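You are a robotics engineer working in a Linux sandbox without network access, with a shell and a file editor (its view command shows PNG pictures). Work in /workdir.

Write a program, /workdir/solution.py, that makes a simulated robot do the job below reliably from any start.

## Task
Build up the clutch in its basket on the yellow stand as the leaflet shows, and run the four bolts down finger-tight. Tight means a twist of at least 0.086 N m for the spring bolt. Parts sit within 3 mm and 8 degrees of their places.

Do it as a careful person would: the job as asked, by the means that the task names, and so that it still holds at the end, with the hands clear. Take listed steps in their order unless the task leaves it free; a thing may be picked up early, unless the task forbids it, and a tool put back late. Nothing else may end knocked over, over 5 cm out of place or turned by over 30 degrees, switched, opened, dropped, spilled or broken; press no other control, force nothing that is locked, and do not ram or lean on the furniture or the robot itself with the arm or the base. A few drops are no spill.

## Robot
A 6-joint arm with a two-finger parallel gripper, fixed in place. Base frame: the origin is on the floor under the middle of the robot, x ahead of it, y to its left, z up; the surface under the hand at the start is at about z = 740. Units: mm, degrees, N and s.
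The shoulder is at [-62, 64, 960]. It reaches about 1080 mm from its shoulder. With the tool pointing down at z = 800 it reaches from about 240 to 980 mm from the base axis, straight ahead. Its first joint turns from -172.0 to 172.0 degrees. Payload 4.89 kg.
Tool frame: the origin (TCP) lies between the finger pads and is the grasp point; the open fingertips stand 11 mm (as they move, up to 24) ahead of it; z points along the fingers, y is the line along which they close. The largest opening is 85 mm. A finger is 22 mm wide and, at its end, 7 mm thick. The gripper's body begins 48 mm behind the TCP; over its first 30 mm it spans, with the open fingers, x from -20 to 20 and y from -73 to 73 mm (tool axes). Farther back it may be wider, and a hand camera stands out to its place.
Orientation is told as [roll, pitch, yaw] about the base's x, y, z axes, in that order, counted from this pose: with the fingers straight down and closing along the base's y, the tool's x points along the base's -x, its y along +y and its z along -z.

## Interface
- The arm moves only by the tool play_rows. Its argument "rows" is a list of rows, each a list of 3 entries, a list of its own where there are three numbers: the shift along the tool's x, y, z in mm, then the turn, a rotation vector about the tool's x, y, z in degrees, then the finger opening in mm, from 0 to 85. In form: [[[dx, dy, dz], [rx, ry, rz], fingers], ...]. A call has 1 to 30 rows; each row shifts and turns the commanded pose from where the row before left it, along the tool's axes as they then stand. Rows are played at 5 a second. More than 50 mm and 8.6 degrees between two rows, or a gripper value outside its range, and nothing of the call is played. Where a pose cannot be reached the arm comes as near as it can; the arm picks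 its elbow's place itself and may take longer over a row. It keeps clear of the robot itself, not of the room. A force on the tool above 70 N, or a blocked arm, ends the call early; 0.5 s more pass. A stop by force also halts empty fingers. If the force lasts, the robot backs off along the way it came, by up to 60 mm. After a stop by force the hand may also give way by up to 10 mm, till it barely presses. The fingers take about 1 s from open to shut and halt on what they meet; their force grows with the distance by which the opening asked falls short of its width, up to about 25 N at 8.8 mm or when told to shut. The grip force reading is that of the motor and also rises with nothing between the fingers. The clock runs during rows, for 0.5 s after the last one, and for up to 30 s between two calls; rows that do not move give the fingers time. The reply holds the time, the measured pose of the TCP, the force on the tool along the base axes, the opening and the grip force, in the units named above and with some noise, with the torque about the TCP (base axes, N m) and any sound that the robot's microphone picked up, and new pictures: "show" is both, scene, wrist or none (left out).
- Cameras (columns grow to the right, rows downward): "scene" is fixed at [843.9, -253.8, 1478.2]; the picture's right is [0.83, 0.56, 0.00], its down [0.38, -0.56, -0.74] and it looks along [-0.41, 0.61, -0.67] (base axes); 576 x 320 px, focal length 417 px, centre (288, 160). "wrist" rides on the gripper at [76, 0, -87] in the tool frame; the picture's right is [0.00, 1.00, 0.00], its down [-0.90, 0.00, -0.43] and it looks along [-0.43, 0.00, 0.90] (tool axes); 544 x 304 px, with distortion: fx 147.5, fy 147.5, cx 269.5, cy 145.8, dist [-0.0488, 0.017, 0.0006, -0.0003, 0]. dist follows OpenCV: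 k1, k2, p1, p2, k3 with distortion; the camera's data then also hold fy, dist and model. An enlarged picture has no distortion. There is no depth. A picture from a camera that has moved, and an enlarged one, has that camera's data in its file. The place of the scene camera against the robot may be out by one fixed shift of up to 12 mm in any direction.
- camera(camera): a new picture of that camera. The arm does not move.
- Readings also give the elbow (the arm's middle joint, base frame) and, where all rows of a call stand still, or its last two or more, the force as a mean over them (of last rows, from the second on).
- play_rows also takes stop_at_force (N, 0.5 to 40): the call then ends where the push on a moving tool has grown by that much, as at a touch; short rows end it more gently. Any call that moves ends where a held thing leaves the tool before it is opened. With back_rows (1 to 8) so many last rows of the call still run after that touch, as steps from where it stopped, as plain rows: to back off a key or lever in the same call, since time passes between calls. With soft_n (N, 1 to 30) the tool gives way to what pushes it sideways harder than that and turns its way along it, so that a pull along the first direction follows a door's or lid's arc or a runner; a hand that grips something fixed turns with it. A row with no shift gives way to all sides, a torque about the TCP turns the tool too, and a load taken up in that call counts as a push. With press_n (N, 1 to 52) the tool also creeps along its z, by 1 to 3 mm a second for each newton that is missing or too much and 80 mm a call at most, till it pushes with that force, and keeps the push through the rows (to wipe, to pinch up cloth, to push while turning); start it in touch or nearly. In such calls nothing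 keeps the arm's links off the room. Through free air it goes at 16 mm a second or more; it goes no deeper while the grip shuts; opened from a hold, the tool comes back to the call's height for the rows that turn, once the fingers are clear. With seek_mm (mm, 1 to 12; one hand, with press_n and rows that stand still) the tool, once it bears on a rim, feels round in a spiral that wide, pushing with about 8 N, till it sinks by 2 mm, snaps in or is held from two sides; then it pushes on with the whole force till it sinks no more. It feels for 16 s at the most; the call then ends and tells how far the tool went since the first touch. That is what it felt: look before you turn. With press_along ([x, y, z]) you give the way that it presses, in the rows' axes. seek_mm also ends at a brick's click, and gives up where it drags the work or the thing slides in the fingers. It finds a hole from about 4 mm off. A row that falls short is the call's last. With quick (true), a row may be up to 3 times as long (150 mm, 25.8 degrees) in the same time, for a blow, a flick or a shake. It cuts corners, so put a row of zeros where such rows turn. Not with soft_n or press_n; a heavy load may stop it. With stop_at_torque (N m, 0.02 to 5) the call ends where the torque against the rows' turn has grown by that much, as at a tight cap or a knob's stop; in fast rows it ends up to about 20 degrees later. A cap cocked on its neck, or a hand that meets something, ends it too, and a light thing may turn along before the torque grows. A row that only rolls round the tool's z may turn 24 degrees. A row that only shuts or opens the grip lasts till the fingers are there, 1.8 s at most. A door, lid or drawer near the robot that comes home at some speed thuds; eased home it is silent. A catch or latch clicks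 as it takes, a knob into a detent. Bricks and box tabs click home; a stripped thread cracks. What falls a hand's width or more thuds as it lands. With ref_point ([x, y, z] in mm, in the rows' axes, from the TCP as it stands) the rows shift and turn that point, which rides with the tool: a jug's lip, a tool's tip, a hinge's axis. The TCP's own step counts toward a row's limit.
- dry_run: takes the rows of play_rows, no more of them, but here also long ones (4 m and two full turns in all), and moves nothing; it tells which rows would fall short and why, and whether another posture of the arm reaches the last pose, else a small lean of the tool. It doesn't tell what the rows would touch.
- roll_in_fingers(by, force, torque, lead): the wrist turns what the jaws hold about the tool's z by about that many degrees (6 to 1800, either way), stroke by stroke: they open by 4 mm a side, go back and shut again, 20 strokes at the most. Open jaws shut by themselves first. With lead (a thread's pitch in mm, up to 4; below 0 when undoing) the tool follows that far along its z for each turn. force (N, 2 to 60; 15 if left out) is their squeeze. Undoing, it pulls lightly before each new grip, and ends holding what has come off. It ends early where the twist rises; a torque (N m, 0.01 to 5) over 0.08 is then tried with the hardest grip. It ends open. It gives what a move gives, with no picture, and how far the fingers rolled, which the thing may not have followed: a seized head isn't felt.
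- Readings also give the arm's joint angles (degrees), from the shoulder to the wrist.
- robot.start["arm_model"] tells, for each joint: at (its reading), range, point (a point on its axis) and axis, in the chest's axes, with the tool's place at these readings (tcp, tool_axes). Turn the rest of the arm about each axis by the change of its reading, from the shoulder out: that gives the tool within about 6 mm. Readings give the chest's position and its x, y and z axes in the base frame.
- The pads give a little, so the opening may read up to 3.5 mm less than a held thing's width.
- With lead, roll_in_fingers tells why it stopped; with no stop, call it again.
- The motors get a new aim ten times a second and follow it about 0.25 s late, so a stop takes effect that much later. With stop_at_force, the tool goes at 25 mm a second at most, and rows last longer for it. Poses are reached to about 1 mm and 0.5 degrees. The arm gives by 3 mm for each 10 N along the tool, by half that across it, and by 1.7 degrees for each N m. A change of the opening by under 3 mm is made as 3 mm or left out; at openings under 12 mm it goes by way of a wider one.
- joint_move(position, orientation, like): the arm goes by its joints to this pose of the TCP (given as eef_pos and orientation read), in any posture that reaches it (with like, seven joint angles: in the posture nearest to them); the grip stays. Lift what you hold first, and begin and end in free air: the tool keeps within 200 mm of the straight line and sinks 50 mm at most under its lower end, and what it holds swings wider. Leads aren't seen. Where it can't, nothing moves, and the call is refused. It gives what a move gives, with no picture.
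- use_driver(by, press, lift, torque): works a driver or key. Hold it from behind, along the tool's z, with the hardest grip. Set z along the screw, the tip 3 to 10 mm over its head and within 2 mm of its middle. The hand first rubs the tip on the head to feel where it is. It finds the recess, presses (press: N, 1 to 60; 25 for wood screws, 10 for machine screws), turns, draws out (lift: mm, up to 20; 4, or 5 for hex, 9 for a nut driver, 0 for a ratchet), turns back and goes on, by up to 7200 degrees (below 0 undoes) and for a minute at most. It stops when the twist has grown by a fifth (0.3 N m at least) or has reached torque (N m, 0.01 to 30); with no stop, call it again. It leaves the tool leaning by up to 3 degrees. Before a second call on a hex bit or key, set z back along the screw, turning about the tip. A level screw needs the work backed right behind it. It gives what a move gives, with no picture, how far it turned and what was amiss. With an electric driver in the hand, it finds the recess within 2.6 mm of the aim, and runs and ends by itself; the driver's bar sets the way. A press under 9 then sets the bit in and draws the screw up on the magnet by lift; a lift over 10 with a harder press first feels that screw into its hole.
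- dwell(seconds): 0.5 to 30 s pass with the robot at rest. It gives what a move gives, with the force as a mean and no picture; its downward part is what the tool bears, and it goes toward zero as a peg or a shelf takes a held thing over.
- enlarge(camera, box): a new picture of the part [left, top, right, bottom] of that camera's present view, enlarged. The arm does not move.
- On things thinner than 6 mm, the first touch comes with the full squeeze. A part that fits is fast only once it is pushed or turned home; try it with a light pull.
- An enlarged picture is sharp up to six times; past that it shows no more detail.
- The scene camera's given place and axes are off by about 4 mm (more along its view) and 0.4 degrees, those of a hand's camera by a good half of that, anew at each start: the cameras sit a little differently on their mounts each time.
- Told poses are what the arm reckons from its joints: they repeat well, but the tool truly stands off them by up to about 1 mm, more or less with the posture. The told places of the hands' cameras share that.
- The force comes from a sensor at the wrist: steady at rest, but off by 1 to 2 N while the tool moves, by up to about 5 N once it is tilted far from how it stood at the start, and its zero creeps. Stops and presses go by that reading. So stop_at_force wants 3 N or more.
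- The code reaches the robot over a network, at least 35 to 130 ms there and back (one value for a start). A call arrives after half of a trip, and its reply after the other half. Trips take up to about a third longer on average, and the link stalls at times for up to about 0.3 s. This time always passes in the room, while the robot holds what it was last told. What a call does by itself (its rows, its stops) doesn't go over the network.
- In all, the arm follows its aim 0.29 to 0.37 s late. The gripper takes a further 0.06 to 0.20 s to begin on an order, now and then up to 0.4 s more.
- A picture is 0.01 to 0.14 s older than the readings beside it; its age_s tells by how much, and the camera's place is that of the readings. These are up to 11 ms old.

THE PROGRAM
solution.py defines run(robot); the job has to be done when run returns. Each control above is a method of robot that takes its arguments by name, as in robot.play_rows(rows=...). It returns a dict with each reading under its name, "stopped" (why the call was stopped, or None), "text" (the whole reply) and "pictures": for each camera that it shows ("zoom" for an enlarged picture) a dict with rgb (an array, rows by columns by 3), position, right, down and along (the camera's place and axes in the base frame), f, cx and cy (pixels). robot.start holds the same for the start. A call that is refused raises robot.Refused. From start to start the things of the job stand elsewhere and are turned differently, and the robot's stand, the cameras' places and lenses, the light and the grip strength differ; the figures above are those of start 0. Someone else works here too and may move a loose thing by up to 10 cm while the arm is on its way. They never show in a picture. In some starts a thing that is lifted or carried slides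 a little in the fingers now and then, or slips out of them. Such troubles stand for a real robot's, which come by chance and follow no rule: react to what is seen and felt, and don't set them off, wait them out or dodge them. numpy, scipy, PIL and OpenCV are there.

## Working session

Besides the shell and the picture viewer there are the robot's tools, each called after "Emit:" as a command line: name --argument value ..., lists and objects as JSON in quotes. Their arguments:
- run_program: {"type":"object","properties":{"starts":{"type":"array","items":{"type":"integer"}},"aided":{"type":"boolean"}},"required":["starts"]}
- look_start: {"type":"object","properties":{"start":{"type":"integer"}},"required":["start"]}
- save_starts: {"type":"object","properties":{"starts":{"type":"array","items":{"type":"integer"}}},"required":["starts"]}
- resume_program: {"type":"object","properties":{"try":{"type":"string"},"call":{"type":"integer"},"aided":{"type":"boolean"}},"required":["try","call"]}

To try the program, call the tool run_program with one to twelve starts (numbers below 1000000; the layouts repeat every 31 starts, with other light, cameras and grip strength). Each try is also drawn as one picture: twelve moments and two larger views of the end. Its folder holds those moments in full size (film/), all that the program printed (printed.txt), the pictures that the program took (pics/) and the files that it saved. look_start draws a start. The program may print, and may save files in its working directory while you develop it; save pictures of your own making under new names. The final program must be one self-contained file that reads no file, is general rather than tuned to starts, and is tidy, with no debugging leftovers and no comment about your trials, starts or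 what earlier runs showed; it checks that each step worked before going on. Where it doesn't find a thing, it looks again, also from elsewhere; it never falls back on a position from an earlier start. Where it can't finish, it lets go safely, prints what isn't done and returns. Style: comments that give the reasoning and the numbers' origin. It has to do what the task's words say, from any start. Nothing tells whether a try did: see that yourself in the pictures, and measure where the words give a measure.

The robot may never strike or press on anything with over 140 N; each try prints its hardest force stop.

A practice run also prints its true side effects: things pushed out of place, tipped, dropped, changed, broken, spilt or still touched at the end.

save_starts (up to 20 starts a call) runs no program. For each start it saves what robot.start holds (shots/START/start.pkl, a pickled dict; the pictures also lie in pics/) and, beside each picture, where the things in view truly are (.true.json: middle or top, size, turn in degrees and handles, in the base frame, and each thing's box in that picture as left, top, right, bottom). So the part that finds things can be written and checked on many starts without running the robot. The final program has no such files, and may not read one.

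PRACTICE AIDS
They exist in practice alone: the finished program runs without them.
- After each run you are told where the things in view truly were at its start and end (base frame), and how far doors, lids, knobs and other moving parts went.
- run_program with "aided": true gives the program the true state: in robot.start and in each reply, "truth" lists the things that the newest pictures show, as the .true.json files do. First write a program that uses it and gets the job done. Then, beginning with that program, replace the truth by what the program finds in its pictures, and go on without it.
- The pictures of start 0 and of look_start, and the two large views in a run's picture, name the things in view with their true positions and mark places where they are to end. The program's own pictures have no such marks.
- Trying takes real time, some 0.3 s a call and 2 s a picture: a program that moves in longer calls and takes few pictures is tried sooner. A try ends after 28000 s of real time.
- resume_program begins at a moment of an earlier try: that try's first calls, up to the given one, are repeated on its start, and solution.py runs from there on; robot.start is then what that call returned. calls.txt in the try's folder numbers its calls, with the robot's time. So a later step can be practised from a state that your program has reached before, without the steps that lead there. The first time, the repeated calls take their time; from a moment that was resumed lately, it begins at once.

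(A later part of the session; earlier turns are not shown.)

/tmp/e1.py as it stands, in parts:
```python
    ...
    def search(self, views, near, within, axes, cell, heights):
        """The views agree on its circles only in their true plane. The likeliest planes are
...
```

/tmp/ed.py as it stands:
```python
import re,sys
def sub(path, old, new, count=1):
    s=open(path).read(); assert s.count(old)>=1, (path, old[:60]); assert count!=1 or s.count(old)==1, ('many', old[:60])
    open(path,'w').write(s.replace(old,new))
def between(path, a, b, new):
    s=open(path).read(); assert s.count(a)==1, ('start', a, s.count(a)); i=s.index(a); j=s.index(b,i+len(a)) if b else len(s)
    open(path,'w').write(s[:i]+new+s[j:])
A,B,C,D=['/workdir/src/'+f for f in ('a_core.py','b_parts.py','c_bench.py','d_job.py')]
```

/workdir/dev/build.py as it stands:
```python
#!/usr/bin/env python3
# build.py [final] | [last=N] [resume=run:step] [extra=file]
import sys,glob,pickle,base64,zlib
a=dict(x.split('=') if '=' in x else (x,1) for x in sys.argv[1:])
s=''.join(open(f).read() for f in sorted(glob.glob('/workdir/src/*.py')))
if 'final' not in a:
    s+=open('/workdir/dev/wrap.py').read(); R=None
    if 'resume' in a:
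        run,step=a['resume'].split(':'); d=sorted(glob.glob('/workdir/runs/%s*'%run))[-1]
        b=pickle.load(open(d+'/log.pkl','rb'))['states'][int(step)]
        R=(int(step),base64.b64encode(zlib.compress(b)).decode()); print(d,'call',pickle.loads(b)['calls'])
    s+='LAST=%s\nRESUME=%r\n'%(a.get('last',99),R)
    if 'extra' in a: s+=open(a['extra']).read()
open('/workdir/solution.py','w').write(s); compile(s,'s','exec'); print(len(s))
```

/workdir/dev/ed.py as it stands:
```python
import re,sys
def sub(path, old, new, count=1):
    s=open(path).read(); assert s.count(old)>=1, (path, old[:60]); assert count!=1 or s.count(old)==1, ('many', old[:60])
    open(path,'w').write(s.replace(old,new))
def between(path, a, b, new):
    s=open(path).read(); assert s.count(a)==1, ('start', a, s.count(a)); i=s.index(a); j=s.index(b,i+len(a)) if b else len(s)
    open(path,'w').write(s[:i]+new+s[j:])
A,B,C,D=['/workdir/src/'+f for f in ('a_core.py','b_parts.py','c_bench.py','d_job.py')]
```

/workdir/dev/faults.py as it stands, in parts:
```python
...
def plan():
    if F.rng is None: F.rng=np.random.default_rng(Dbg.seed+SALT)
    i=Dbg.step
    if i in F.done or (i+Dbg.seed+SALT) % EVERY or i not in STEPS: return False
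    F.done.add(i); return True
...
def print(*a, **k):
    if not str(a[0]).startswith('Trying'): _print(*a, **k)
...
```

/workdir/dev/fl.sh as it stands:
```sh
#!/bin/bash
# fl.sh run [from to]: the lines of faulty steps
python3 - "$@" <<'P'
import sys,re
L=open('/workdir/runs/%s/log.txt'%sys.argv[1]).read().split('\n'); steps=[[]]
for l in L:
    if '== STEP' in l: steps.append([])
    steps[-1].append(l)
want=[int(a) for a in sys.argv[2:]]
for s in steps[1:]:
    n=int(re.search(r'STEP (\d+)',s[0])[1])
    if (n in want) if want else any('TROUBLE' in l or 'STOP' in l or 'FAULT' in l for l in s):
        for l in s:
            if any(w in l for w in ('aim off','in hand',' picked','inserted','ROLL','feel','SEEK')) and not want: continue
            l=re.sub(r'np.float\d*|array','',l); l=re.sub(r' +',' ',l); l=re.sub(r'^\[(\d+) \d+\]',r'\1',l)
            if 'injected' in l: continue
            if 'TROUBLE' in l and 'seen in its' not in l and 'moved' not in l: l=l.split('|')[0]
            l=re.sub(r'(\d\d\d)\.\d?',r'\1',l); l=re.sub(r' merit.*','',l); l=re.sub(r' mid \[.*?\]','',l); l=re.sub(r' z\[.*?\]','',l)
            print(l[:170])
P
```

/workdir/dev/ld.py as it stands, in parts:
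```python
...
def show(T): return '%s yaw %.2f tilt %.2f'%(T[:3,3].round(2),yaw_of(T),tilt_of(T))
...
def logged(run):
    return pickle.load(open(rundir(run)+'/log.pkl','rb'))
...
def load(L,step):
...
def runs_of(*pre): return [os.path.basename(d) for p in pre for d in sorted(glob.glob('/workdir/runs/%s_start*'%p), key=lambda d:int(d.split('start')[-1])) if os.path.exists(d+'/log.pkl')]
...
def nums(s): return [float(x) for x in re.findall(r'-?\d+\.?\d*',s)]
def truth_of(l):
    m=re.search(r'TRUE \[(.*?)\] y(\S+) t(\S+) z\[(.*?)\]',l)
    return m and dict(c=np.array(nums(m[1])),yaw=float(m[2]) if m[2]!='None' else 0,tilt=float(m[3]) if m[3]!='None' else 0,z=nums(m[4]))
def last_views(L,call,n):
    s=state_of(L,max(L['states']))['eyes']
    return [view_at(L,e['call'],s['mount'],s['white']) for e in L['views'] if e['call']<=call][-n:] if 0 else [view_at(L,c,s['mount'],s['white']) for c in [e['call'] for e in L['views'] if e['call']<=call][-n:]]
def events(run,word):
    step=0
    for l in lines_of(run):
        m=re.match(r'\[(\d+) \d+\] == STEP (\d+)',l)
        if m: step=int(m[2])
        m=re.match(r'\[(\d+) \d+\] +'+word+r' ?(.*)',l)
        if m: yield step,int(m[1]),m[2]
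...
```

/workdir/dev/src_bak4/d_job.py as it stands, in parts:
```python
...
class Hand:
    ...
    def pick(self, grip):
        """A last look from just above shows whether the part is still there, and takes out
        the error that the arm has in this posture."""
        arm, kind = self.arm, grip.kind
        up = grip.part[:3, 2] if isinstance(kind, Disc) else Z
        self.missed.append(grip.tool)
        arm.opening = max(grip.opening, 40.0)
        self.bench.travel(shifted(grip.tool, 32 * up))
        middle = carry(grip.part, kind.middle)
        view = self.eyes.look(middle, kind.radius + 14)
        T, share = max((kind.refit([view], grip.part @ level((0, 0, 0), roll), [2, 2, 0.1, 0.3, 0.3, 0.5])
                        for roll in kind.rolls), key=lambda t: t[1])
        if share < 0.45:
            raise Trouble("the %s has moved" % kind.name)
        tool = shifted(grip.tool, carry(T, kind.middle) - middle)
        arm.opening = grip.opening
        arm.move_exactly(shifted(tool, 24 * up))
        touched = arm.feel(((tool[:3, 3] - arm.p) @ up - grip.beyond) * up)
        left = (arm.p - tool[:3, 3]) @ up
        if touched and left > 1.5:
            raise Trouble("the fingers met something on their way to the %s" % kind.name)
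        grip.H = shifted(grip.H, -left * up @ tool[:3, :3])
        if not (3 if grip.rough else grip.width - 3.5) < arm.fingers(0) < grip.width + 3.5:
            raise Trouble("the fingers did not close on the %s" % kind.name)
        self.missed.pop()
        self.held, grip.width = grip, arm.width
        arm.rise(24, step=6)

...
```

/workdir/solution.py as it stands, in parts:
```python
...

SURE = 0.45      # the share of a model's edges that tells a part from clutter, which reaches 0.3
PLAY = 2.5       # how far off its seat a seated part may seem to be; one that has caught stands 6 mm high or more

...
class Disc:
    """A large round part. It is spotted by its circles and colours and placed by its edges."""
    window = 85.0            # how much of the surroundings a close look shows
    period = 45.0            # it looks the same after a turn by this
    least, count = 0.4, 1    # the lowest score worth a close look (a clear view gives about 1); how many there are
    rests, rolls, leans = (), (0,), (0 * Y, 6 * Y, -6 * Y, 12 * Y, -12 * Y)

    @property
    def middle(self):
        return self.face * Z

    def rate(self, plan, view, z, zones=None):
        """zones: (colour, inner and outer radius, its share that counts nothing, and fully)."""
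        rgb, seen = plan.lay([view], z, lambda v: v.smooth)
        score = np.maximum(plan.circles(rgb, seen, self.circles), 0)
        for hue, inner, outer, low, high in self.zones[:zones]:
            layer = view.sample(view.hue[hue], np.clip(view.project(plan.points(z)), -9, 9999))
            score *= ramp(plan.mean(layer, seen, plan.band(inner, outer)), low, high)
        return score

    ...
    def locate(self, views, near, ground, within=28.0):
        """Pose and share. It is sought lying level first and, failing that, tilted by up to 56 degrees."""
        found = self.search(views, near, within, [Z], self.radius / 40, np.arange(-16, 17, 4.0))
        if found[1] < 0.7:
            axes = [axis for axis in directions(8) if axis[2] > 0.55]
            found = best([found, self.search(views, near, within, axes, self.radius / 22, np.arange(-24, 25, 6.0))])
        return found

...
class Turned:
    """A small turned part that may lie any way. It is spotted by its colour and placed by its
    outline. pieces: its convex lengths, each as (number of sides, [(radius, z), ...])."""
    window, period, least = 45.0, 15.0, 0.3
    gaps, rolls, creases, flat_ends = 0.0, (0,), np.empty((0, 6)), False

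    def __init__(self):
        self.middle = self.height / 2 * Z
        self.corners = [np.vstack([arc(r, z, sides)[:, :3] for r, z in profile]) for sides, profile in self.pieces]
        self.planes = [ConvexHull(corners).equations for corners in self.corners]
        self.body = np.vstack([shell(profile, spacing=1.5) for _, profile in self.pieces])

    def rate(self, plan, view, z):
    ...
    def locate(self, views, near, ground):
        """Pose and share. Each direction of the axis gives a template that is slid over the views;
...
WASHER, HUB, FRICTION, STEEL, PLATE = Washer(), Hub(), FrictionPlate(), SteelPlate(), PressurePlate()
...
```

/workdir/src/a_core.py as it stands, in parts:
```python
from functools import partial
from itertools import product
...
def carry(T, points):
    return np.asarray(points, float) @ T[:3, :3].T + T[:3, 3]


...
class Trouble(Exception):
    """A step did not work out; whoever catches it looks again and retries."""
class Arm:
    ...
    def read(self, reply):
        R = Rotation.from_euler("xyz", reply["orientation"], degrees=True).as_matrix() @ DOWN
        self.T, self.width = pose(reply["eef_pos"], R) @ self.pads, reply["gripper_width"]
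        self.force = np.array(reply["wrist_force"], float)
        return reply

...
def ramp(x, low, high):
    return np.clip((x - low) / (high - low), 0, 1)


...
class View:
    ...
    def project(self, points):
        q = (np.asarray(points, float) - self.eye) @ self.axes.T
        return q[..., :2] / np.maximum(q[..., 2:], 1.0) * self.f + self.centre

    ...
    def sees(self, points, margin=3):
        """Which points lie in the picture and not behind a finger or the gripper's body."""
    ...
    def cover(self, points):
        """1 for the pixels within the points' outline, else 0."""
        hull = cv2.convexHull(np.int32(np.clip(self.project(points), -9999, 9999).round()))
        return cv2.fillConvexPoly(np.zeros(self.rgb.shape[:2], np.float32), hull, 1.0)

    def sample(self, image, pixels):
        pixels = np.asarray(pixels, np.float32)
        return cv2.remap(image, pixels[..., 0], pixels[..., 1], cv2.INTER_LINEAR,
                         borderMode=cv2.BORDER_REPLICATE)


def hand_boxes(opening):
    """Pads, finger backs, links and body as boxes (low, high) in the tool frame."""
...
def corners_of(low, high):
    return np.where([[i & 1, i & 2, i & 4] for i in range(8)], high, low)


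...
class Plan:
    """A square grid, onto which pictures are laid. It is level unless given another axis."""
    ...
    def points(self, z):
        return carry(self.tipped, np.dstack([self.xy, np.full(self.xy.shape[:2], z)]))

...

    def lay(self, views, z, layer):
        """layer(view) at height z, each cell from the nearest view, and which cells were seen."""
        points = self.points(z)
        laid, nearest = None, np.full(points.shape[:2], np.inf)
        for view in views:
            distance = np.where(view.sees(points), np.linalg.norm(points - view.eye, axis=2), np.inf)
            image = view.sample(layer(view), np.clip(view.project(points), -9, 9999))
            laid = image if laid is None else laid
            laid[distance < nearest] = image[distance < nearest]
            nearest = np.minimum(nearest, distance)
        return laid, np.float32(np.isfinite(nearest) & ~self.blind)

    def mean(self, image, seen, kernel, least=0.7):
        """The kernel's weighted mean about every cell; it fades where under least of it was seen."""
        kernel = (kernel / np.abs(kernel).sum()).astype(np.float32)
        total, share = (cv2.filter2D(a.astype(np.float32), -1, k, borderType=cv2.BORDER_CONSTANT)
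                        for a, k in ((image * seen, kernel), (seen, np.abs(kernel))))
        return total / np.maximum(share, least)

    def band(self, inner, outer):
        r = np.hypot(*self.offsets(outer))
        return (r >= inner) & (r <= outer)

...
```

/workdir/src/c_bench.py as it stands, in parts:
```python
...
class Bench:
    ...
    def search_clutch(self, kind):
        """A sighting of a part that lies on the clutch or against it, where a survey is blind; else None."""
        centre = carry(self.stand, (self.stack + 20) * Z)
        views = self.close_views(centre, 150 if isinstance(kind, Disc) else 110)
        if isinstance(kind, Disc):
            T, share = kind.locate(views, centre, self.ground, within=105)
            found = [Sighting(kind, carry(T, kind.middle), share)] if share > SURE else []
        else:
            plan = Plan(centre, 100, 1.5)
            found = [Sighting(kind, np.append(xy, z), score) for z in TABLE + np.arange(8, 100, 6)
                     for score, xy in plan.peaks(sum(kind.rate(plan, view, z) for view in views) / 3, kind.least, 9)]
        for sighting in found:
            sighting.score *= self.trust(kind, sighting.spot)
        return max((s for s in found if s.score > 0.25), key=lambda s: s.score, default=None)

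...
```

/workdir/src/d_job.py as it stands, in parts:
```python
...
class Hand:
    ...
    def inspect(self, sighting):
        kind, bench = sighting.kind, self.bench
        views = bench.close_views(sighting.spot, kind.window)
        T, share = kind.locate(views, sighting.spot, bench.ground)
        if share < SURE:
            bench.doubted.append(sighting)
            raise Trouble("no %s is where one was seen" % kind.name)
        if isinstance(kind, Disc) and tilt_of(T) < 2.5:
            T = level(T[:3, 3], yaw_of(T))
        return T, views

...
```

Emit:
run_program --starts '[11,2,5,14]' --aided true

```text
start 11: the program ran to its end; ended at 1175 s after 385 calls; force stops 0; side effects: none; picture: runs/023_start11/film.png
truly, at the start (base frame, mm): clutch basket middle [415.0, 464.0, 766.0], turned 6.0 degrees; thrust washer middle [150.0, 437.0, 758.0], turned 2.0 degrees; clutch hub middle [233.0, 311.0, 772.0], turned 25.0 degrees; friction plate middle [78.0, 359.0, 758.0], turned 2.0 degrees; steel plate middle [760.0, 375.0, 758.0], turned 1.0 degrees; friction plate middle [72.0, 509.0, 758.0], turned 2.0 degrees; steel plate middle [758.0, 525.0, 758.0], turned 1.0 degrees; friction plate middle [222.0, 515.0, 758.0], turned 2.0 degrees; pressure plate middle [622.0, 516.0, 760.0], turned 89.0 degrees; lifter pin middle [839.0, 420.0, 751.0], turned 26.0 degrees; clutch spring middle [734.0, 277.0, 748.0], turned -154.0 degrees; clutch spring middle [442.0, 612.0, 752.0], turned -13.0 degrees; clutch spring middle [512.0, 514.0, 748.0], turned -176.0 degrees; clutch spring middle [611.0, 283.0, 752.0], turned -60.0 degrees; spring bolt middle [633.0, 365.0, 759.0], turned -29.0 degrees; spring bolt middle [686.0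, 366.0, 759.0], turned -63.0 degrees
truly, at the end (base frame, mm): clutch basket middle [415.0, 464.0, 766.0], turned 6.0 degrees; clutch hub middle [416.0, 465.0, 791.0], turned 7.0 degrees; friction plate middle [78.0, 359.0, 758.0], turned 2.0 degrees; steel plate middle [617.0, 402.0, 760.0], turned -4.0 degrees; friction plate middle [72.0, 509.0, 758.0], turned 2.0 degrees; steel plate middle [758.0, 525.0, 758.0], turned 1.0 degrees; friction plate middle [415.0, 465.0, 773.0], turned -174.0 degrees; pressure plate middle [622.0, 516.0, 760.0], turned 89.0 degrees; lifter pin middle [839.0, 420.0, 751.0], turned 26.0 degrees; clutch spring middle [734.0, 277.0, 748.0], turned -154.0 degrees; clutch spring middle [442.0, 612.0, 752.0], turned -13.0 degrees; clutch spring middle [512.0, 514.0, 748.0], turned -176.0 degrees; clutch spring middle [611.0, 283.0, 752.0], turned -60.0 degrees; spring bolt middle [633.0, 365.0, 759.0], turned -25.0 degrees; spring bolt middle [683.0, 372.0, 757.0], turned 4.0 degrees; spring bolt middle [532.0, 323.0, 751.0], turned 22.0 degrees
Stopped, as no steel plate is where one was seen. Not done: fit a steel plate, fit a friction plate, fit a steel plate, fit a friction plate, fit the pressure plate, find the small parts, fit a spring, fit a spring, fit a spring, fit a spring, fit a bolt and run it down, fit a bolt and run it down, fit a bolt and run it down, fit a bolt and run it down, fit the lifter pin.

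start 2: the program ran to its end; ended at 605 s after 170 calls; force stops 0; side effects: none; picture: runs/023_start2/film.png
truly, at the start (base frame, mm): clutch basket middle [416.0, 506.0, 766.0], turned -87.0 degrees; thrust washer middle [158.0, 440.0, 758.0], turned 0.0 degrees; clutch hub middle [293.0, 318.0, 772.0], turned 4.0 degrees; friction plate middle [83.0, 365.0, 758.0], turned 0.0 degrees; steel plate middle [757.0, 365.0, 758.0], turned 0.0 degrees; friction plate middle [83.0, 515.0, 758.0], turned 0.0 degrees; steel plate middle [757.0, 515.0, 758.0], turned 0.0 degrees; friction plate middle [233.0, 515.0, 758.0], turned 0.0 degrees; pressure plate middle [607.0, 515.0, 760.0], turned 0.0 degrees; lifter pin middle [662.0, 294.0, 760.0], turned 80.0 degrees; clutch spring middle [659.0, 332.0, 761.0], turned 135.0 degrees; clutch spring middle [533.0, 280.0, 752.0], turned -112.0 degrees; clutch spring middle [387.0, 360.0, 752.0], turned -59.0 degrees; clutch spring middle [623.0, 281.0, 752.0], turned -11.0 degrees; spring bolt middle [655.0, 365.0, 764.0], turned 0.0 degrees; spring bolt middle [607.0, 413.0, 764.0], turned 0.0 degrees
truly, at the end (base frame, mm): clutch basket middle [416.0, 506.0, 766.0], turned -87.0 degrees; thrust washer middle [357.0, 491.0, 781.0], turned 44.0 degrees; clutch hub middle [293.0, 318.0, 772.0], turned 4.0 degrees; friction plate middle [83.0, 365.0, 758.0], turned 0.0 degrees; steel plate middle [757.0, 365.0, 758.0], turned 0.0 degrees; friction plate middle [83.0, 515.0, 758.0], turned 0.0 degrees; steel plate middle [757.0, 515.0, 758.0], turned 0.0 degrees; friction plate middle [233.0, 515.0, 758.0], turned 0.0 degrees; pressure plate middle [607.0, 515.0, 760.0], turned 0.0 degrees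; lifter pin middle [662.0, 294.0, 760.0], turned 80.0 degrees; clutch spring middle [659.0, 332.0, 761.0], turned 135.0 degrees; clutch spring middle [533.0, 280.0, 752.0], turned -112.0 degrees; clutch spring middle [387.0, 360.0, 752.0], turned -59.0 degrees; clutch spring middle [623.0, 281.0, 752.0], turned -11.0 degrees; spring bolt middle [655.0, 365.0, 764.0], turned 0.0 degrees; spring bolt middle [607.0, 413.0, 764.0], turned 0.0 degrees
Stopped, as no thrust washer is where one was seen. Not done: fit the thrust washer, fit the hub, fit a friction plate, fit a steel plate, fit a friction plate, fit a steel plate, fit a friction plate, fit the pressure plate, find the small parts, fit a spring, fit a spring, fit a spring, fit a spring, fit a bolt and run it down, fit a bolt and run it down, fit a bolt and run it down, fit a bolt and run it down, fit the lifter pin.

start 5: the program ran to its end; ended at 3307 s after 1262 calls; force stops 0; side effects: none; picture: runs/023_start5/film.png
truly, at the start (base frame, mm): clutch basket middle [414.0, 402.0, 766.0], turned -10.0 degrees; thrust washer middle [150.0, 336.0, 758.0], turned -3.0 degrees; clutch hub middle [280.0, 214.0, 772.0], turned -93.0 degrees; friction plate middle [71.0, 265.0, 758.0], turned -3.0 degrees; steel plate middle [784.0, 276.0, 758.0], turned 3.0 degrees; friction plate middle [79.0, 415.0, 758.0], turned -3.0 degrees; steel plate middle [777.0, 426.0, 758.0], turned 3.0 degrees; friction plate middle [229.0, 407.0, 758.0], turned -3.0 degrees; pressure plate middle [627.0, 419.0, 760.0], turned 3.0 degrees; lifter pin middle [712.0, 232.0, 760.0], turned -6.0 degrees; clutch spring middle [724.0, 176.0, 748.0], turned 9.0 degrees; clutch spring middle [421.0,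 219.0, 752.0], turned -113.0 degrees; clutch spring middle [380.0, 232.0, 752.0], turned 40.0 degrees; clutch spring middle [657.0, 205.0, 761.0], turned 96.0 degrees; spring bolt middle [682.0, 272.0, 764.0], turned 3.0 degrees; spring bolt middle [632.0, 317.0, 764.0], turned 3.0 degrees
truly, at the end (base frame, mm): clutch basket middle [414.0, 402.0, 766.0], turned -10.0 degrees; friction plate middle [414.0, 402.0, 783.0], turned -55.0 degrees; pressure plate middle [414.0, 402.0, 796.0], turned -10.0 degrees; lifter pin middle [414.0, 402.0, 806.0], turned -26.0 degrees; clutch spring middle [392.0, 388.0, 805.0], turned -38.0 degrees; clutch spring middle [435.0, 417.0, 805.0], turned 20.0 degrees; clutch spring middle [399.0, 423.0, 805.0], turned 152.0 degrees; clutch spring middle [429.0, 381.0, 805.0], turned 62.0 degrees; spring bolt middle [435.0, 416.0, 816.0], turned 64.0 degrees; spring bolt middle [399.0, 424.0, 816.0], turned -69.0 degrees; spring bolt middle [392.0, 387.0, 816.0], turned 161.0 degrees; spring bolt middle [428.0, 380.0, 816.0], turned 49.0 degrees; leaflet middle [434.0, 672.0, 873.0], turned -6.0 degrees; parts board middle [150.0, 336.0, 750.0], turned -3.0 degrees; parts board middle [706.0, 348.0, 752.0], turned 3.0 degrees

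start 14: the program ran to its end; ended at 3686 s after 1455 calls; force stops 0; side effects: none; picture: runs/023_start14/film.png
truly, at the start (base frame, mm): clutch basket middle [420.0, 370.0, 766.0], turned 0.0 degrees; thrust washer middle [150.0, 338.0, 758.0], turned -3.0 degrees; clutch hub middle [305.0, 214.0, 771.0], turned -94.0 degrees; friction plate middle [72.0, 267.0, 758.0], turned -3.0 degrees; steel plate middle [757.0, 265.0, 758.0], turned 0.0 degrees; friction plate middle [79.0, 416.0, 758.0], turned -3.0 degrees; steel plate middle [757.0, 415.0, 758.0], turned 0.0 degrees; friction plate middle [229.0, 409.0, 758.0], turned -3.0 degrees; pressure plate middle [607.0, 415.0, 760.0], turned 0.0 degrees; lifter pin middle [607.0, 265.0, 762.0], turned 0.0 degrees; clutch spring middle [778.0, 511.0, 748.0], turned -7.0 degrees; clutch spring middle [440.0, 200.0, 752.0], turned 110.0 degrees; clutch spring middle [458.0, 522.0, 752.0], turned 133.0 degrees; clutch spring middle [655.0, 217.0, 761.0], turned 0.0 degrees; spring bolt middle [616.0, 333.0, 759.0], turned 140.0 degrees; spring bolt middle [657.0, 161.0, 750.0], turned -97.0 degrees
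truly, at the end (base frame, mm): clutch basket middle [420.0, 370.0, 766.0], turned 0.0 degrees; clutch hub middle [420.0, 370.0, 791.0], turned -90.0 degrees; friction plate middle [420.0, 370.0, 778.0], turned -45.0 degrees; friction plate middle [420.0, 370.0, 773.0], turned -90.0 degrees; friction plate middle [420.0, 370.0, 783.0], turned 0.0 degrees; pressure plate middle [420.0, 370.0, 796.0], turned 0.0 degrees; lifter pin middle [415.0, 378.0, 818.0], turned 99.0 degrees; clutch spring middle [402.0, 352.0, 805.0], turned -32.0 degrees; clutch spring middle [438.0, 389.0, 805.0], turned -168.0 degrees; clutch spring middle [401.0, 388.0, 805.0], turned 104.0 degrees; clutch spring middle [438.0, 352.0, 805.0], turned 133.0 degrees; spring bolt middle [438.0, 389.0, 816.0], turned 143.0 degrees; spring bolt middle [401.0, 389.0, 815.0], turned 113.0 degrees; spring bolt middle [401.0, 352.0, 816.0], turned 155.0 degrees; parts board middle [682.0, 340.0, 752.0], turned 0.0 degrees; leaflet middle [441.0, 660.0, 873.0], turned 1.0 degrees
GAVE UP 18 no bolt is where one was seen
GAVE UP 19 no lifter pin is where one was seen
```

```bash
cd /workdir; dev/fl.sh 023_start11 | cut -c1-140| tail -42; echo; dev/fl.sh 023_start2 | cut -c1-140 | head -20
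```

```text
195 widelocate friction plate [414 466] -> [408 458 791] y6.5 t3.4 0.88 TRUE [409, 458, 793] y-83.0 t4
195 searched clutch friction plate (([408, 459, 794]), (0.88)) TRUE [409, 458, 793] y-83.0 t4
201 locate friction plate [408 459] -> [408 458 791] y6.5 t3.6 0.88 TRUE [409, 458, 793] y-83.0 t4
201 grip yaw -264 lean -2 w18.0 seat True
218 confirmed friction plate [414 466 772] y6.1 t0.2 0.70 off [-0.1 0.6 0.6] TRUE [415, 465, 773] y-174 t0
218 == STEP 5 fit a steel plate cpu 1654
230 survey fric(76,359 0.78) fric(70,511 0.77) stee(758,376 1.02) stee(756,528 0.75) pres(620,515 0.97) spri(732,281 0.93) spri(514,510 0.81
236 locate steel plate [758 376] -> [759 376 757 ] y0.8 t0.2 0.95 TRUE [760, 375, 758] y1.0 t0
236 grip yaw -269 lean -0 w14.2 seat True
244 FAULT way steel plate 4 of 22 [782 380 814]
261 survey fric(76,359 0.71) fric(70,511 0.68) stee(741,388 1.04) stee(757,527 1.02) pres(620,517 1.09) spri(510,514 0.94) spri(734,278 0.89
267 locate steel plate [741 388] -> [741 388 756] y36.8 t3.7 0.97 TRUE [742, 387, 757] y-8.0 t4
267 grip yaw -8 lean 3 w14.2 seat True
275 STOPPED stopped in row 11: the held thing left the tool; the command [579, 468, 825] of 22 since pick 2.8
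275 TROUBLE the part slipped out of the fingers 
284 widelocate steel plate [414 466] -> [412 446 775] y29.5 t17.6 0.51 TRUE [637, 409, 760] y-2.0 t11
284 searched clutch steel plate (([412, 446, 778]), (0.51)) TRUE [637, 409, 760] y-2.0 t11
290 locate steel plate [412 446] -> [405 449 792] y18.2 t25.2 0.43 TRUE [637, 409, 760] y-2.0 t11
290 TROUBLE no steel plate is where one was seen 
298 widelocate steel plate [414 466] -> [402 452 797] y2.9 t21.9 0.50 TRUE [637, 409, 760] y-2.0 t11
298 searched clutch steel plate (([402, 452, 799]), (0.5)) TRUE [637, 409, 760] y-2.0 t11
304 locate steel plate [402 452] -> [421 467 791] y8.8 t2.0 0.47 TRUE [637, 409, 760] y-2.0 t11
308 steered from [421 467 791] y8.8 t0.0 to [414 466 775 ] y6.6 t0.0 hand [414 464 838]
312 TROUBLE the steel plate is not seen in its place | last best ('[414 466 774] y5.5 t0.6', (0.0))
320 widelocate steel plate [414 466] -> [402 455 800] y24.3 t3.4 0.50 TRUE [637, 409, 760] y-2.0 t11
320 searched clutch steel plate (([402, 456, 802]), (0.5)) TRUE [637, 409, 760] y-2.0 t11
326 locate steel plate [402 456] -> [413 471 795] y29.5 t2.4 0.47 TRUE [637, 409, 760] y-2.0 t11
330 steered from [413 471 795] y29.5 t0.0 to [414 466 775 ] y6.6 t0.0 hand [413 465 843]
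334 TROUBLE the steel plate is not seen in its place | last best ('[414 466 774] y5.6 t0.9', (0.0))
342 widelocate steel plate [414 466] -> [412 446 776 ] y12.3 t17.8 0.50 TRUE [637, 409, 760] y-2.0 t11
342 searched clutch steel plate None TRUE [637, 409, 760] y-2.0 t11
354 survey fric(76,361 0.83) fric(70,513 0.79) stee(635,407 1.02) stee(759,527 0.81) pres(620,517 1.08) spri(731,277 0.90) spri(518,511 0.85
360 locate steel plate [635 408] -> [636 409 759] y42.6 t10.7 0.97 TRUE [637, 409, 760] y-2.0 t11
360 grip yaw -2 lean 0 w14.2 seat True
367 STOPPED stopped in row 6: the held thing left the tool; the commande [566, 383, 828] of 17 since pick 1.9
367 TROUBLE the part slipped out of the fingers 
376 widelocate steel plate [414 466] -> [402 455 799] y24.0 t3.7 0.51 TRUE [617, 402, 760] y-4.0 t11
376 searched clutch steel plate (([403, 456, 802]), (0.51)) TRUE [617, 402, 760] y-4.0 t11
382 locate steel plate [403 456] -> [413 471 794] y29.4 t1.1 0.44 TRUE [617, 402, 760] y-4.0 t11
382 TROUBLE no steel plate is where one was seen 
385 END


31 == STEP 2 fit the thrust washer cpu 24
37 locate thrust washer [159 439] -> [158 439 756] y-0.0 t0.5 0.80 TRUE [158, 440, 758] y0.0 t0
37 grip yaw 60 lean -0 w38.0 seat True
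44 FAULT way thrust washer 11 of 17 [346 487 826]
55 widelocate thrust washer [416 505] -> [345 622 783] y0.0 t7.3 0.50 TRUE [357, 491, 781] y44.0 t75
55 searched clutch thrust washer (([345, 622, 786]), (0.5)) TRUE [357, 491, 781] y44.0 t75
61 locate thrust washer [345 622] -> [331 642 768] y-0.1 t57.2 0.43 TRUE [357, 491, 781] y44.0 t75
61 TROUBLE no thrust washer is where one was seen 
69 widelocate thrust washer [416 505] -> [344 624 782] y-0.0 t6.3 0.46 TRUE [357, 491, 781] y44.0 t75
69 searched clutch thrust washer None TRUE [357, 491, 781] y44.0 t75
81 survey thru(291,317 0.69) hub(40,205 0.36) fric(84,363 0.85) fric(84,515 0.84) fric(234,515 0.66) stee(757,364 0.97) stee(758,514 0.90) p
87 locate thrust washer [292 318] -> [297 307 738] y-0.3 t7.5 0.34 TRUE [357, 491, 781] y44.0 t75
87 TROUBLE no thrust washer is where one was seen 
101 survey thru(374,485 0.73) hub(291,320 0.74) fric(233,512 0.74) fric(83,514 0.72) fric(83,362 0.66) stee(757,514 1.03) stee(757,362 0.77)
107 locate thrust washer [375 485] -> [360 485 765] y0.7 t40.0 0.32 TRUE [357, 491, 781] y44.0 t75
107 TROUBLE no thrust washer is where one was seen 
121 survey thru(154,439 0.66) hub(294,316 1.15) fric(83,362 0.80) fric(83,514 0.78) fric(233,514 0.73) stee(755,365 1.02) stee(755,515 0.83)
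127 locate thrust washer [155 439] -> [156 440 748] y-0.4 t11.8 0.40 TRUE [357, 491, 781] y44.0 t75
127 TROUBLE no thrust washer is where one was seen 
141 survey thru(607,515 0.53) hub(293,319 0.85) fric(233,513 0.83) fric(83,363 0.69) fric(83,513 0.69) stee(757,513 1.05) stee(757,364 0.92)
```

```bash
cd /workdir; for r in 023_start5 023_start14; do echo $r; grep -E "STEP|TROUBLE|STOP" runs/$r/log.txt | grep -v injected | cut -d'|' -f1 | sed -E 's/^\[([0-9]+) [0-9]+\]/\1/; s/ cpu.*//' | awk '/STEP/{s=$0; next} {if(s){print s; s=""}; print "   "$0}' | cut -c1-110; done
```

```text
023_start5
023_start14
31 == STEP 2 fit the thrust washer
   62 TROUBLE no thrust washer is where one was seen 
106 == STEP 3 fit the hub
   119 STOPPED stopped in row 7: the held thing left the tool; the commande [309.4, 214.5, 819.5] of 8 since p
   119 TROUBLE the part slipped out of the fingers 
367 == STEP 7 fit a steel plate
   393 STOPPED stopped in row 9: the held thing left the tool; the commande [610.7, 343.9, 821.4] of 9 since p
   393 TROUBLE the part slipped out of the fingers 
482 == STEP 9 fit the pressure plate
   509 STOPPED stopped in row 11: the held thing left the tool; the command [440.2, 372.0, 871.8] of 11 since 
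   509 TROUBLE the part slipped out of the fingers 
974 == STEP 16 fit a bolt and run it down
   1017 TROUBLE no bolt is where one was seen 
1173 == STEP 18 fit a bolt and run it down
   1211 TROUBLE no bolt is where one was seen 
   1232 TROUBLE no bolt is where one was seen 
   1246 TROUBLE no bolt is in sight 
   1266 TROUBLE no bolt is in sight 
   1286 TROUBLE no bolt is in sight 
   1312 TROUBLE no bolt is where one was seen 
1314 == STEP 19 fit the lifter pin
   1358 TROUBLE there is no room to grip the lifter pin 
   1372 TROUBLE no lifter pin is where one was seen 
   1386 TROUBLE there is no room to grip the lifter pin 
   1412 TROUBLE no lifter pin is where one was seen 
   1432 TROUBLE no lifter pin is where one was seen 
   1452 TROUBLE no lifter pin is where one was seen 
```

```bash
cd /workdir; export OMP_NUM_THREADS=1; python3 - <<'P'
exec(open('dev/ld.py').read())
good={};bad={}
for run in runs_of('018','019','020','023'):
    for w in ('locate','widelocate'):
        for step,call,l in events(run,w):
            name=l.split(' [')[0]; t=truth_of(l)
            m=re.search(r'mid \[(.*?)\] (\S+)',l)
            if not t or not m: continue
            e=np.linalg.norm(np.array(nums(m[1]))[:2]-t['c'][:2]); s=float(m[2])
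            if name in('hub','pressure plate'): ok=e<6
            else: ok=e<3.5
            (good if ok else bad).setdefault((w,name),[]).append(s)
for k in sorted(set(good)|set(bad)):
    print(k,'good',len(good.get(k,[])),sorted(good.get(k,[]))[:7],'bad',len(bad.get(k,[])),sorted(bad.get(k,[]))[::-1][:7])
P
grep -E "STEP" runs/023_start5/log.txt | sed -E 's/.*STEP ([0-9]+).*cpu/\1:/' | tr '\n' ' '; grep -E "STEP" runs/023_start11/log.txt | sed -E 's/.*STEP ([0-9]+).*cpu/\1:/' | tr '\n' ' '; nproc
```

```text
('locate', 'bolt') good 74 [0.51, 0.57, 0.59, 0.6, 0.65, 0.67, 0.67] bad 115 [0.95, 0.93, 0.93, 0.93, 0.92, 0.92, 0.92]
('locate', 'friction plate') good 49 [0.82, 0.82, 0.82, 0.84, 0.84, 0.84, 0.85] bad 0 []
('locate', 'hub') good 18 [0.73, 0.73, 0.74, 0.76, 0.77, 0.77, 0.77] bad 0 []
('locate', 'lifter pin') good 22 [0.6, 0.61, 0.62, 0.66, 0.66, 0.73, 0.78] bad 10 [0.35, 0.35, 0.33, 0.32, 0.21, 0.17, 0.16]
('locate', 'pressure plate') good 19 [0.79, 0.84, 0.86, 0.88, 0.88, 0.88, 0.9] bad 0 []
('locate', 'spring') good 105 [0.64, 0.86, 0.9, 0.9, 0.91, 0.91, 0.91] bad 11 [0.45, 0.44, 0.37, 0.28, 0.17, 0.14, 0.08]
('locate', 'steel plate') good 42 [0.74, 0.75, 0.76, 0.77, 0.82, 0.82, 0.92] bad 4 [0.47, 0.47, 0.44, 0.43]
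('locate', 'thrust washer') good 24 [0.69, 0.69, 0.71, 0.76, 0.77, 0.79, 0.79] bad 14 [0.43, 0.4, 0.4, 0.34, 0.34, 0.33, 0.33]
('widelocate', 'friction plate') good 10 [0.85, 0.87, 0.88, 0.91, 0.91, 0.92, 0.93] bad 0 []
('widelocate', 'hub') good 2 [0.71, 0.79] bad 2 [0.42, 0.39]
('widelocate', 'pressure plate') good 7 [0.57, 0.8, 0.81, 0.86, 0.89, 0.91, 0.91] bad 0 []
('widelocate', 'steel plate') good 11 [0.82, 0.82, 0.82, 0.83, 0.84, 0.87, 0.95] bad 5 [0.51, 0.51, 0.5, 0.5, 0.5]
('widelocate', 'thrust washer') good 2 [0.64, 1.0] bad 13 [0.65, 0.65, 0.62, 0.53, 0.53, 0.52, 0.52]
0: 0 1: 2 2: 24 3: 682 4: 707 5: 726 6: 756 7: 774 8: 934 9: 1114 10: 1341 11: 1348 12: 1366 13: 1383 14: 1402 15: 1414 16: 1428 17: 1452 18: 1468 19: 1489 0: 1 1: 2 2: 25 3: 1467 4: 1644 5: 1654 1
```

```bash
cd /workdir; export OMP_NUM_THREADS=1; cp -r src dev/src_bak5; grep -n "\.lay(\|plan.points\|\.blind" src/*.py | cut -c1-170; python3 - <<'P'
exec(open('/workdir/dev/ed.py').read())
between(A,"    def lay(self, views, z, layer):","    def mean(self",'''    def warp(self, view, z, image, border=cv2.BORDER_REPLICATE):
        """An image of that view, laid on the grid at height z."""
        lens = np.array([[view.f, 0, view.centre[0]], [0, view.f, view.centre[1]], [0, 0, 1]])
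        H = lens @ view.axes @ np.c_[self.cell * self.tipped[:3, :2], carry(self.tipped, [*self.xy[0, 0], z]) - view.eye]
        laid = cv2.warpPerspective(image, H, self.xy.shape[:2], None, cv2.INTER_LINEAR | cv2.WARP_INVERSE_MAP, border)
        cells = np.arange(len(laid))
        laid[np.add.outer(H[2, 1] * cells, H[2, 0] * cells) + H[2, 2] < 1] = 0      # behind the camera
        return laid

    def lay(self, views, z, layer):
        """layer(view) at height z, each cell from the nearest view, and which cells were seen."""
        laid, seen = zip(*[(self.warp(view, z, layer(view)), self.warp(view, z, view.clear, cv2.BORDER_CONSTANT) > 0.99)
                           for view in views])
        if len(views) > 1:
            nearest = np.argmin([np.where(s, np.linalg.norm(self.points(z) - view.eye, axis=2), np.inf)
                                 for view, s in zip(views, seen)], axis=0)
            laid = [np.choose(nearest, laid)]
        return laid[0], np.float32(np.any(seen, axis=0) & ~self.blind)

''')
sub(A,"""    def sample(self, image, pixels):""","""    @cached_property
    def clear(self):
        \"\"\"1 for the pixels that look past the hand, else 0.\"\"\"
        clear = np.pad(np.ones(np.subtract(self.rgb.shape[:2], 6), np.float32), 3)
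        for low, high in () if self.hand is None else hand_boxes(self.opening):
            clear *= 1 - self.cover(carry(self.hand, corners_of(low - 0.3, high + 0.3)))
        return clear

    def sample(self, image, pixels):""")
sub(A,"from functools import partial","from functools import cached_property, partial")
sub(B,"""            layer = view.sample(view.hue[hue], np.clip(view.project(plan.points(z)), -9, 9999))
            score *= ramp(plan.mean(layer, seen, plan.band(inner, outer)), low, high)""","""            score *= ramp(plan.mean(plan.warp(view, z, view.hue[hue]), seen, plan.band(inner, outer)), low, high)""")
P
python3 - <<'P'
exec(open('dev/ld.py').read())
import time,cProfile,pstats
L=logged('023_start11'); job=load(L,5); b=job.bench
vs=last_views(L,284,3)
for v in vs:
    P=Plan(b.stand[:3,3],150,2.0); print((v.sees(P.points(780))!=(P.lay([v],780,lambda v:v.smooth)[1]>0)).mean())
centre=carry(b.stand,(b.stack+20)*Z)
pr=cProfile.Profile(); pr.enable(); t=time.time()
T,s=STEEL.locate(vs,centre,b.ground,within=105); print(show(T),s,time.time()-t)
pr.disable(); pstats.Stats(pr).sort_stats('tottime').print_stats(7)
P
```

```text
src/a_core.py:513:        self.blind = np.zeros(self.xy.shape[:2], bool)      # cells to be taken as unseen
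src/a_core.py:533:        return laid, np.float32(np.isfinite(nearest) & ~self.blind)
src/b_parts.py:62:        rgb, seen = plan.lay([view], z, lambda v: v.smooth)
src/b_parts.py:65:            layer = view.sample(view.hue[hue], np.clip(view.project(plan.points(z)), -9, 9999))
src/b_parts.py:184:        layer, seen = plan.lay([view], z, lambda v: v.hue["lining"])
src/b_parts.py:226:        layer, seen = plan.lay([view], z, lambda v: v.hue[self.hue])
src/c_bench.py:161:        yellow, seen = plan.lay([view], TABLE + STAND_TOP, lambda v: v.hue["gold"])
src/c_bench.py:182:            score, stand = best_square(plan, *plan.lay([view], TABLE + STAND_TOP, lambda v: v.hue["gold"]),
src/c_bench.py:264:        local = carry(inverse(self.frame), plan.points(TABLE))
src/c_bench.py:265:        wood, seen = plan.lay(views, TABLE + BOARD_TOP, lambda v: v.hue["wood"])
src/c_bench.py:280:        paper, seen = plan.lay(views, TABLE, lambda v: v.hue["grey"])
src/c_bench.py:332:            plan.blind = np.abs(carry(inverse(self.stand), plan.points(z))[..., :2]).max(2) < 79
src/c_bench.py:427:        points = np.vstack([plan.points(z).reshape(-1, 3) for z in np.arange(3, 38, 2.0) + self.stand[2, 3]])
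0.0032893294153765185
0.008990833735362485
0.0035086180430682866
[412.4  446.55 775.85] yaw 29.53 tilt 17.64 0.5052083333333334 47.027493953704834
         2356745 function calls (2352449 primitive calls) in 47.027 seconds

   Ordered by: internal time
   List reduced from 234 to 7 due to restriction <7>

   ncalls  tottime  percall  cumtime  percall filename:lineno(function)
    25758   31.271    0.001   31.271    0.001 {filter2D}
    79689    4.082    0.000    4.082    0.000 {method 'reduce' of 'numpy.ufunc' objects}
    12879    3.613    0.000    3.613    0.000 {warpPerspective}
     4293    1.085    0.000   28.041    0.007 <string>:561(circles)
    12879    0.762    0.000    5.234    0.000 <string>:531(warp)
    12879    0.507    0.000   32.076    0.002 <string>:550(mean)
```

```bash
cd /workdir; export OMP_NUM_THREADS=1; grep -n "SURE" src/*.py | cut -c1-150; python3 - <<'P'
exec(open('/workdir/dev/ed.py').read())
sub(B,"""SURE = 0.45      # the share of a model's edges that tells a part from clutter, which reaches 0.3
""","")
sub(B,"""    rests, rolls, leans = (), (0,)""","""    sure = 0.55              # the share of its edges that tells it (0.7 and up) from clutter (up to 0.5)
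    rests, rolls, leans = (), (0,)""")
sub(B,"    window, period, least = 45.0, 15.0, 0.3\n","    window, period, least, sure = 45.0, 15.0, 0.3, 0.47\n")
sub(C,"share > SURE","share > kind.sure")
sub(D,"""        if share < SURE:
            bench.doubted""","""        if share < kind.sure:
            bench.doubted""")
sub(D,"""        if share < SURE:
            raise Trouble("the %s has slid""","""        if share < 0.45:
            raise Trouble("the %s has slid""")
P
python3 dev/build.py
```

```text
src/b_parts.py:12:SURE = 0.45      # the share of a model's edges that tells a part from clutter, which reaches 0.3
src/c_bench.py:377:            found = [Sighting(kind, carry(T, kind.middle), share)] if share > SURE else []
src/d_job.py:53:        if share < SURE:
src/d_job.py:133:        if share < SURE:
108597
```

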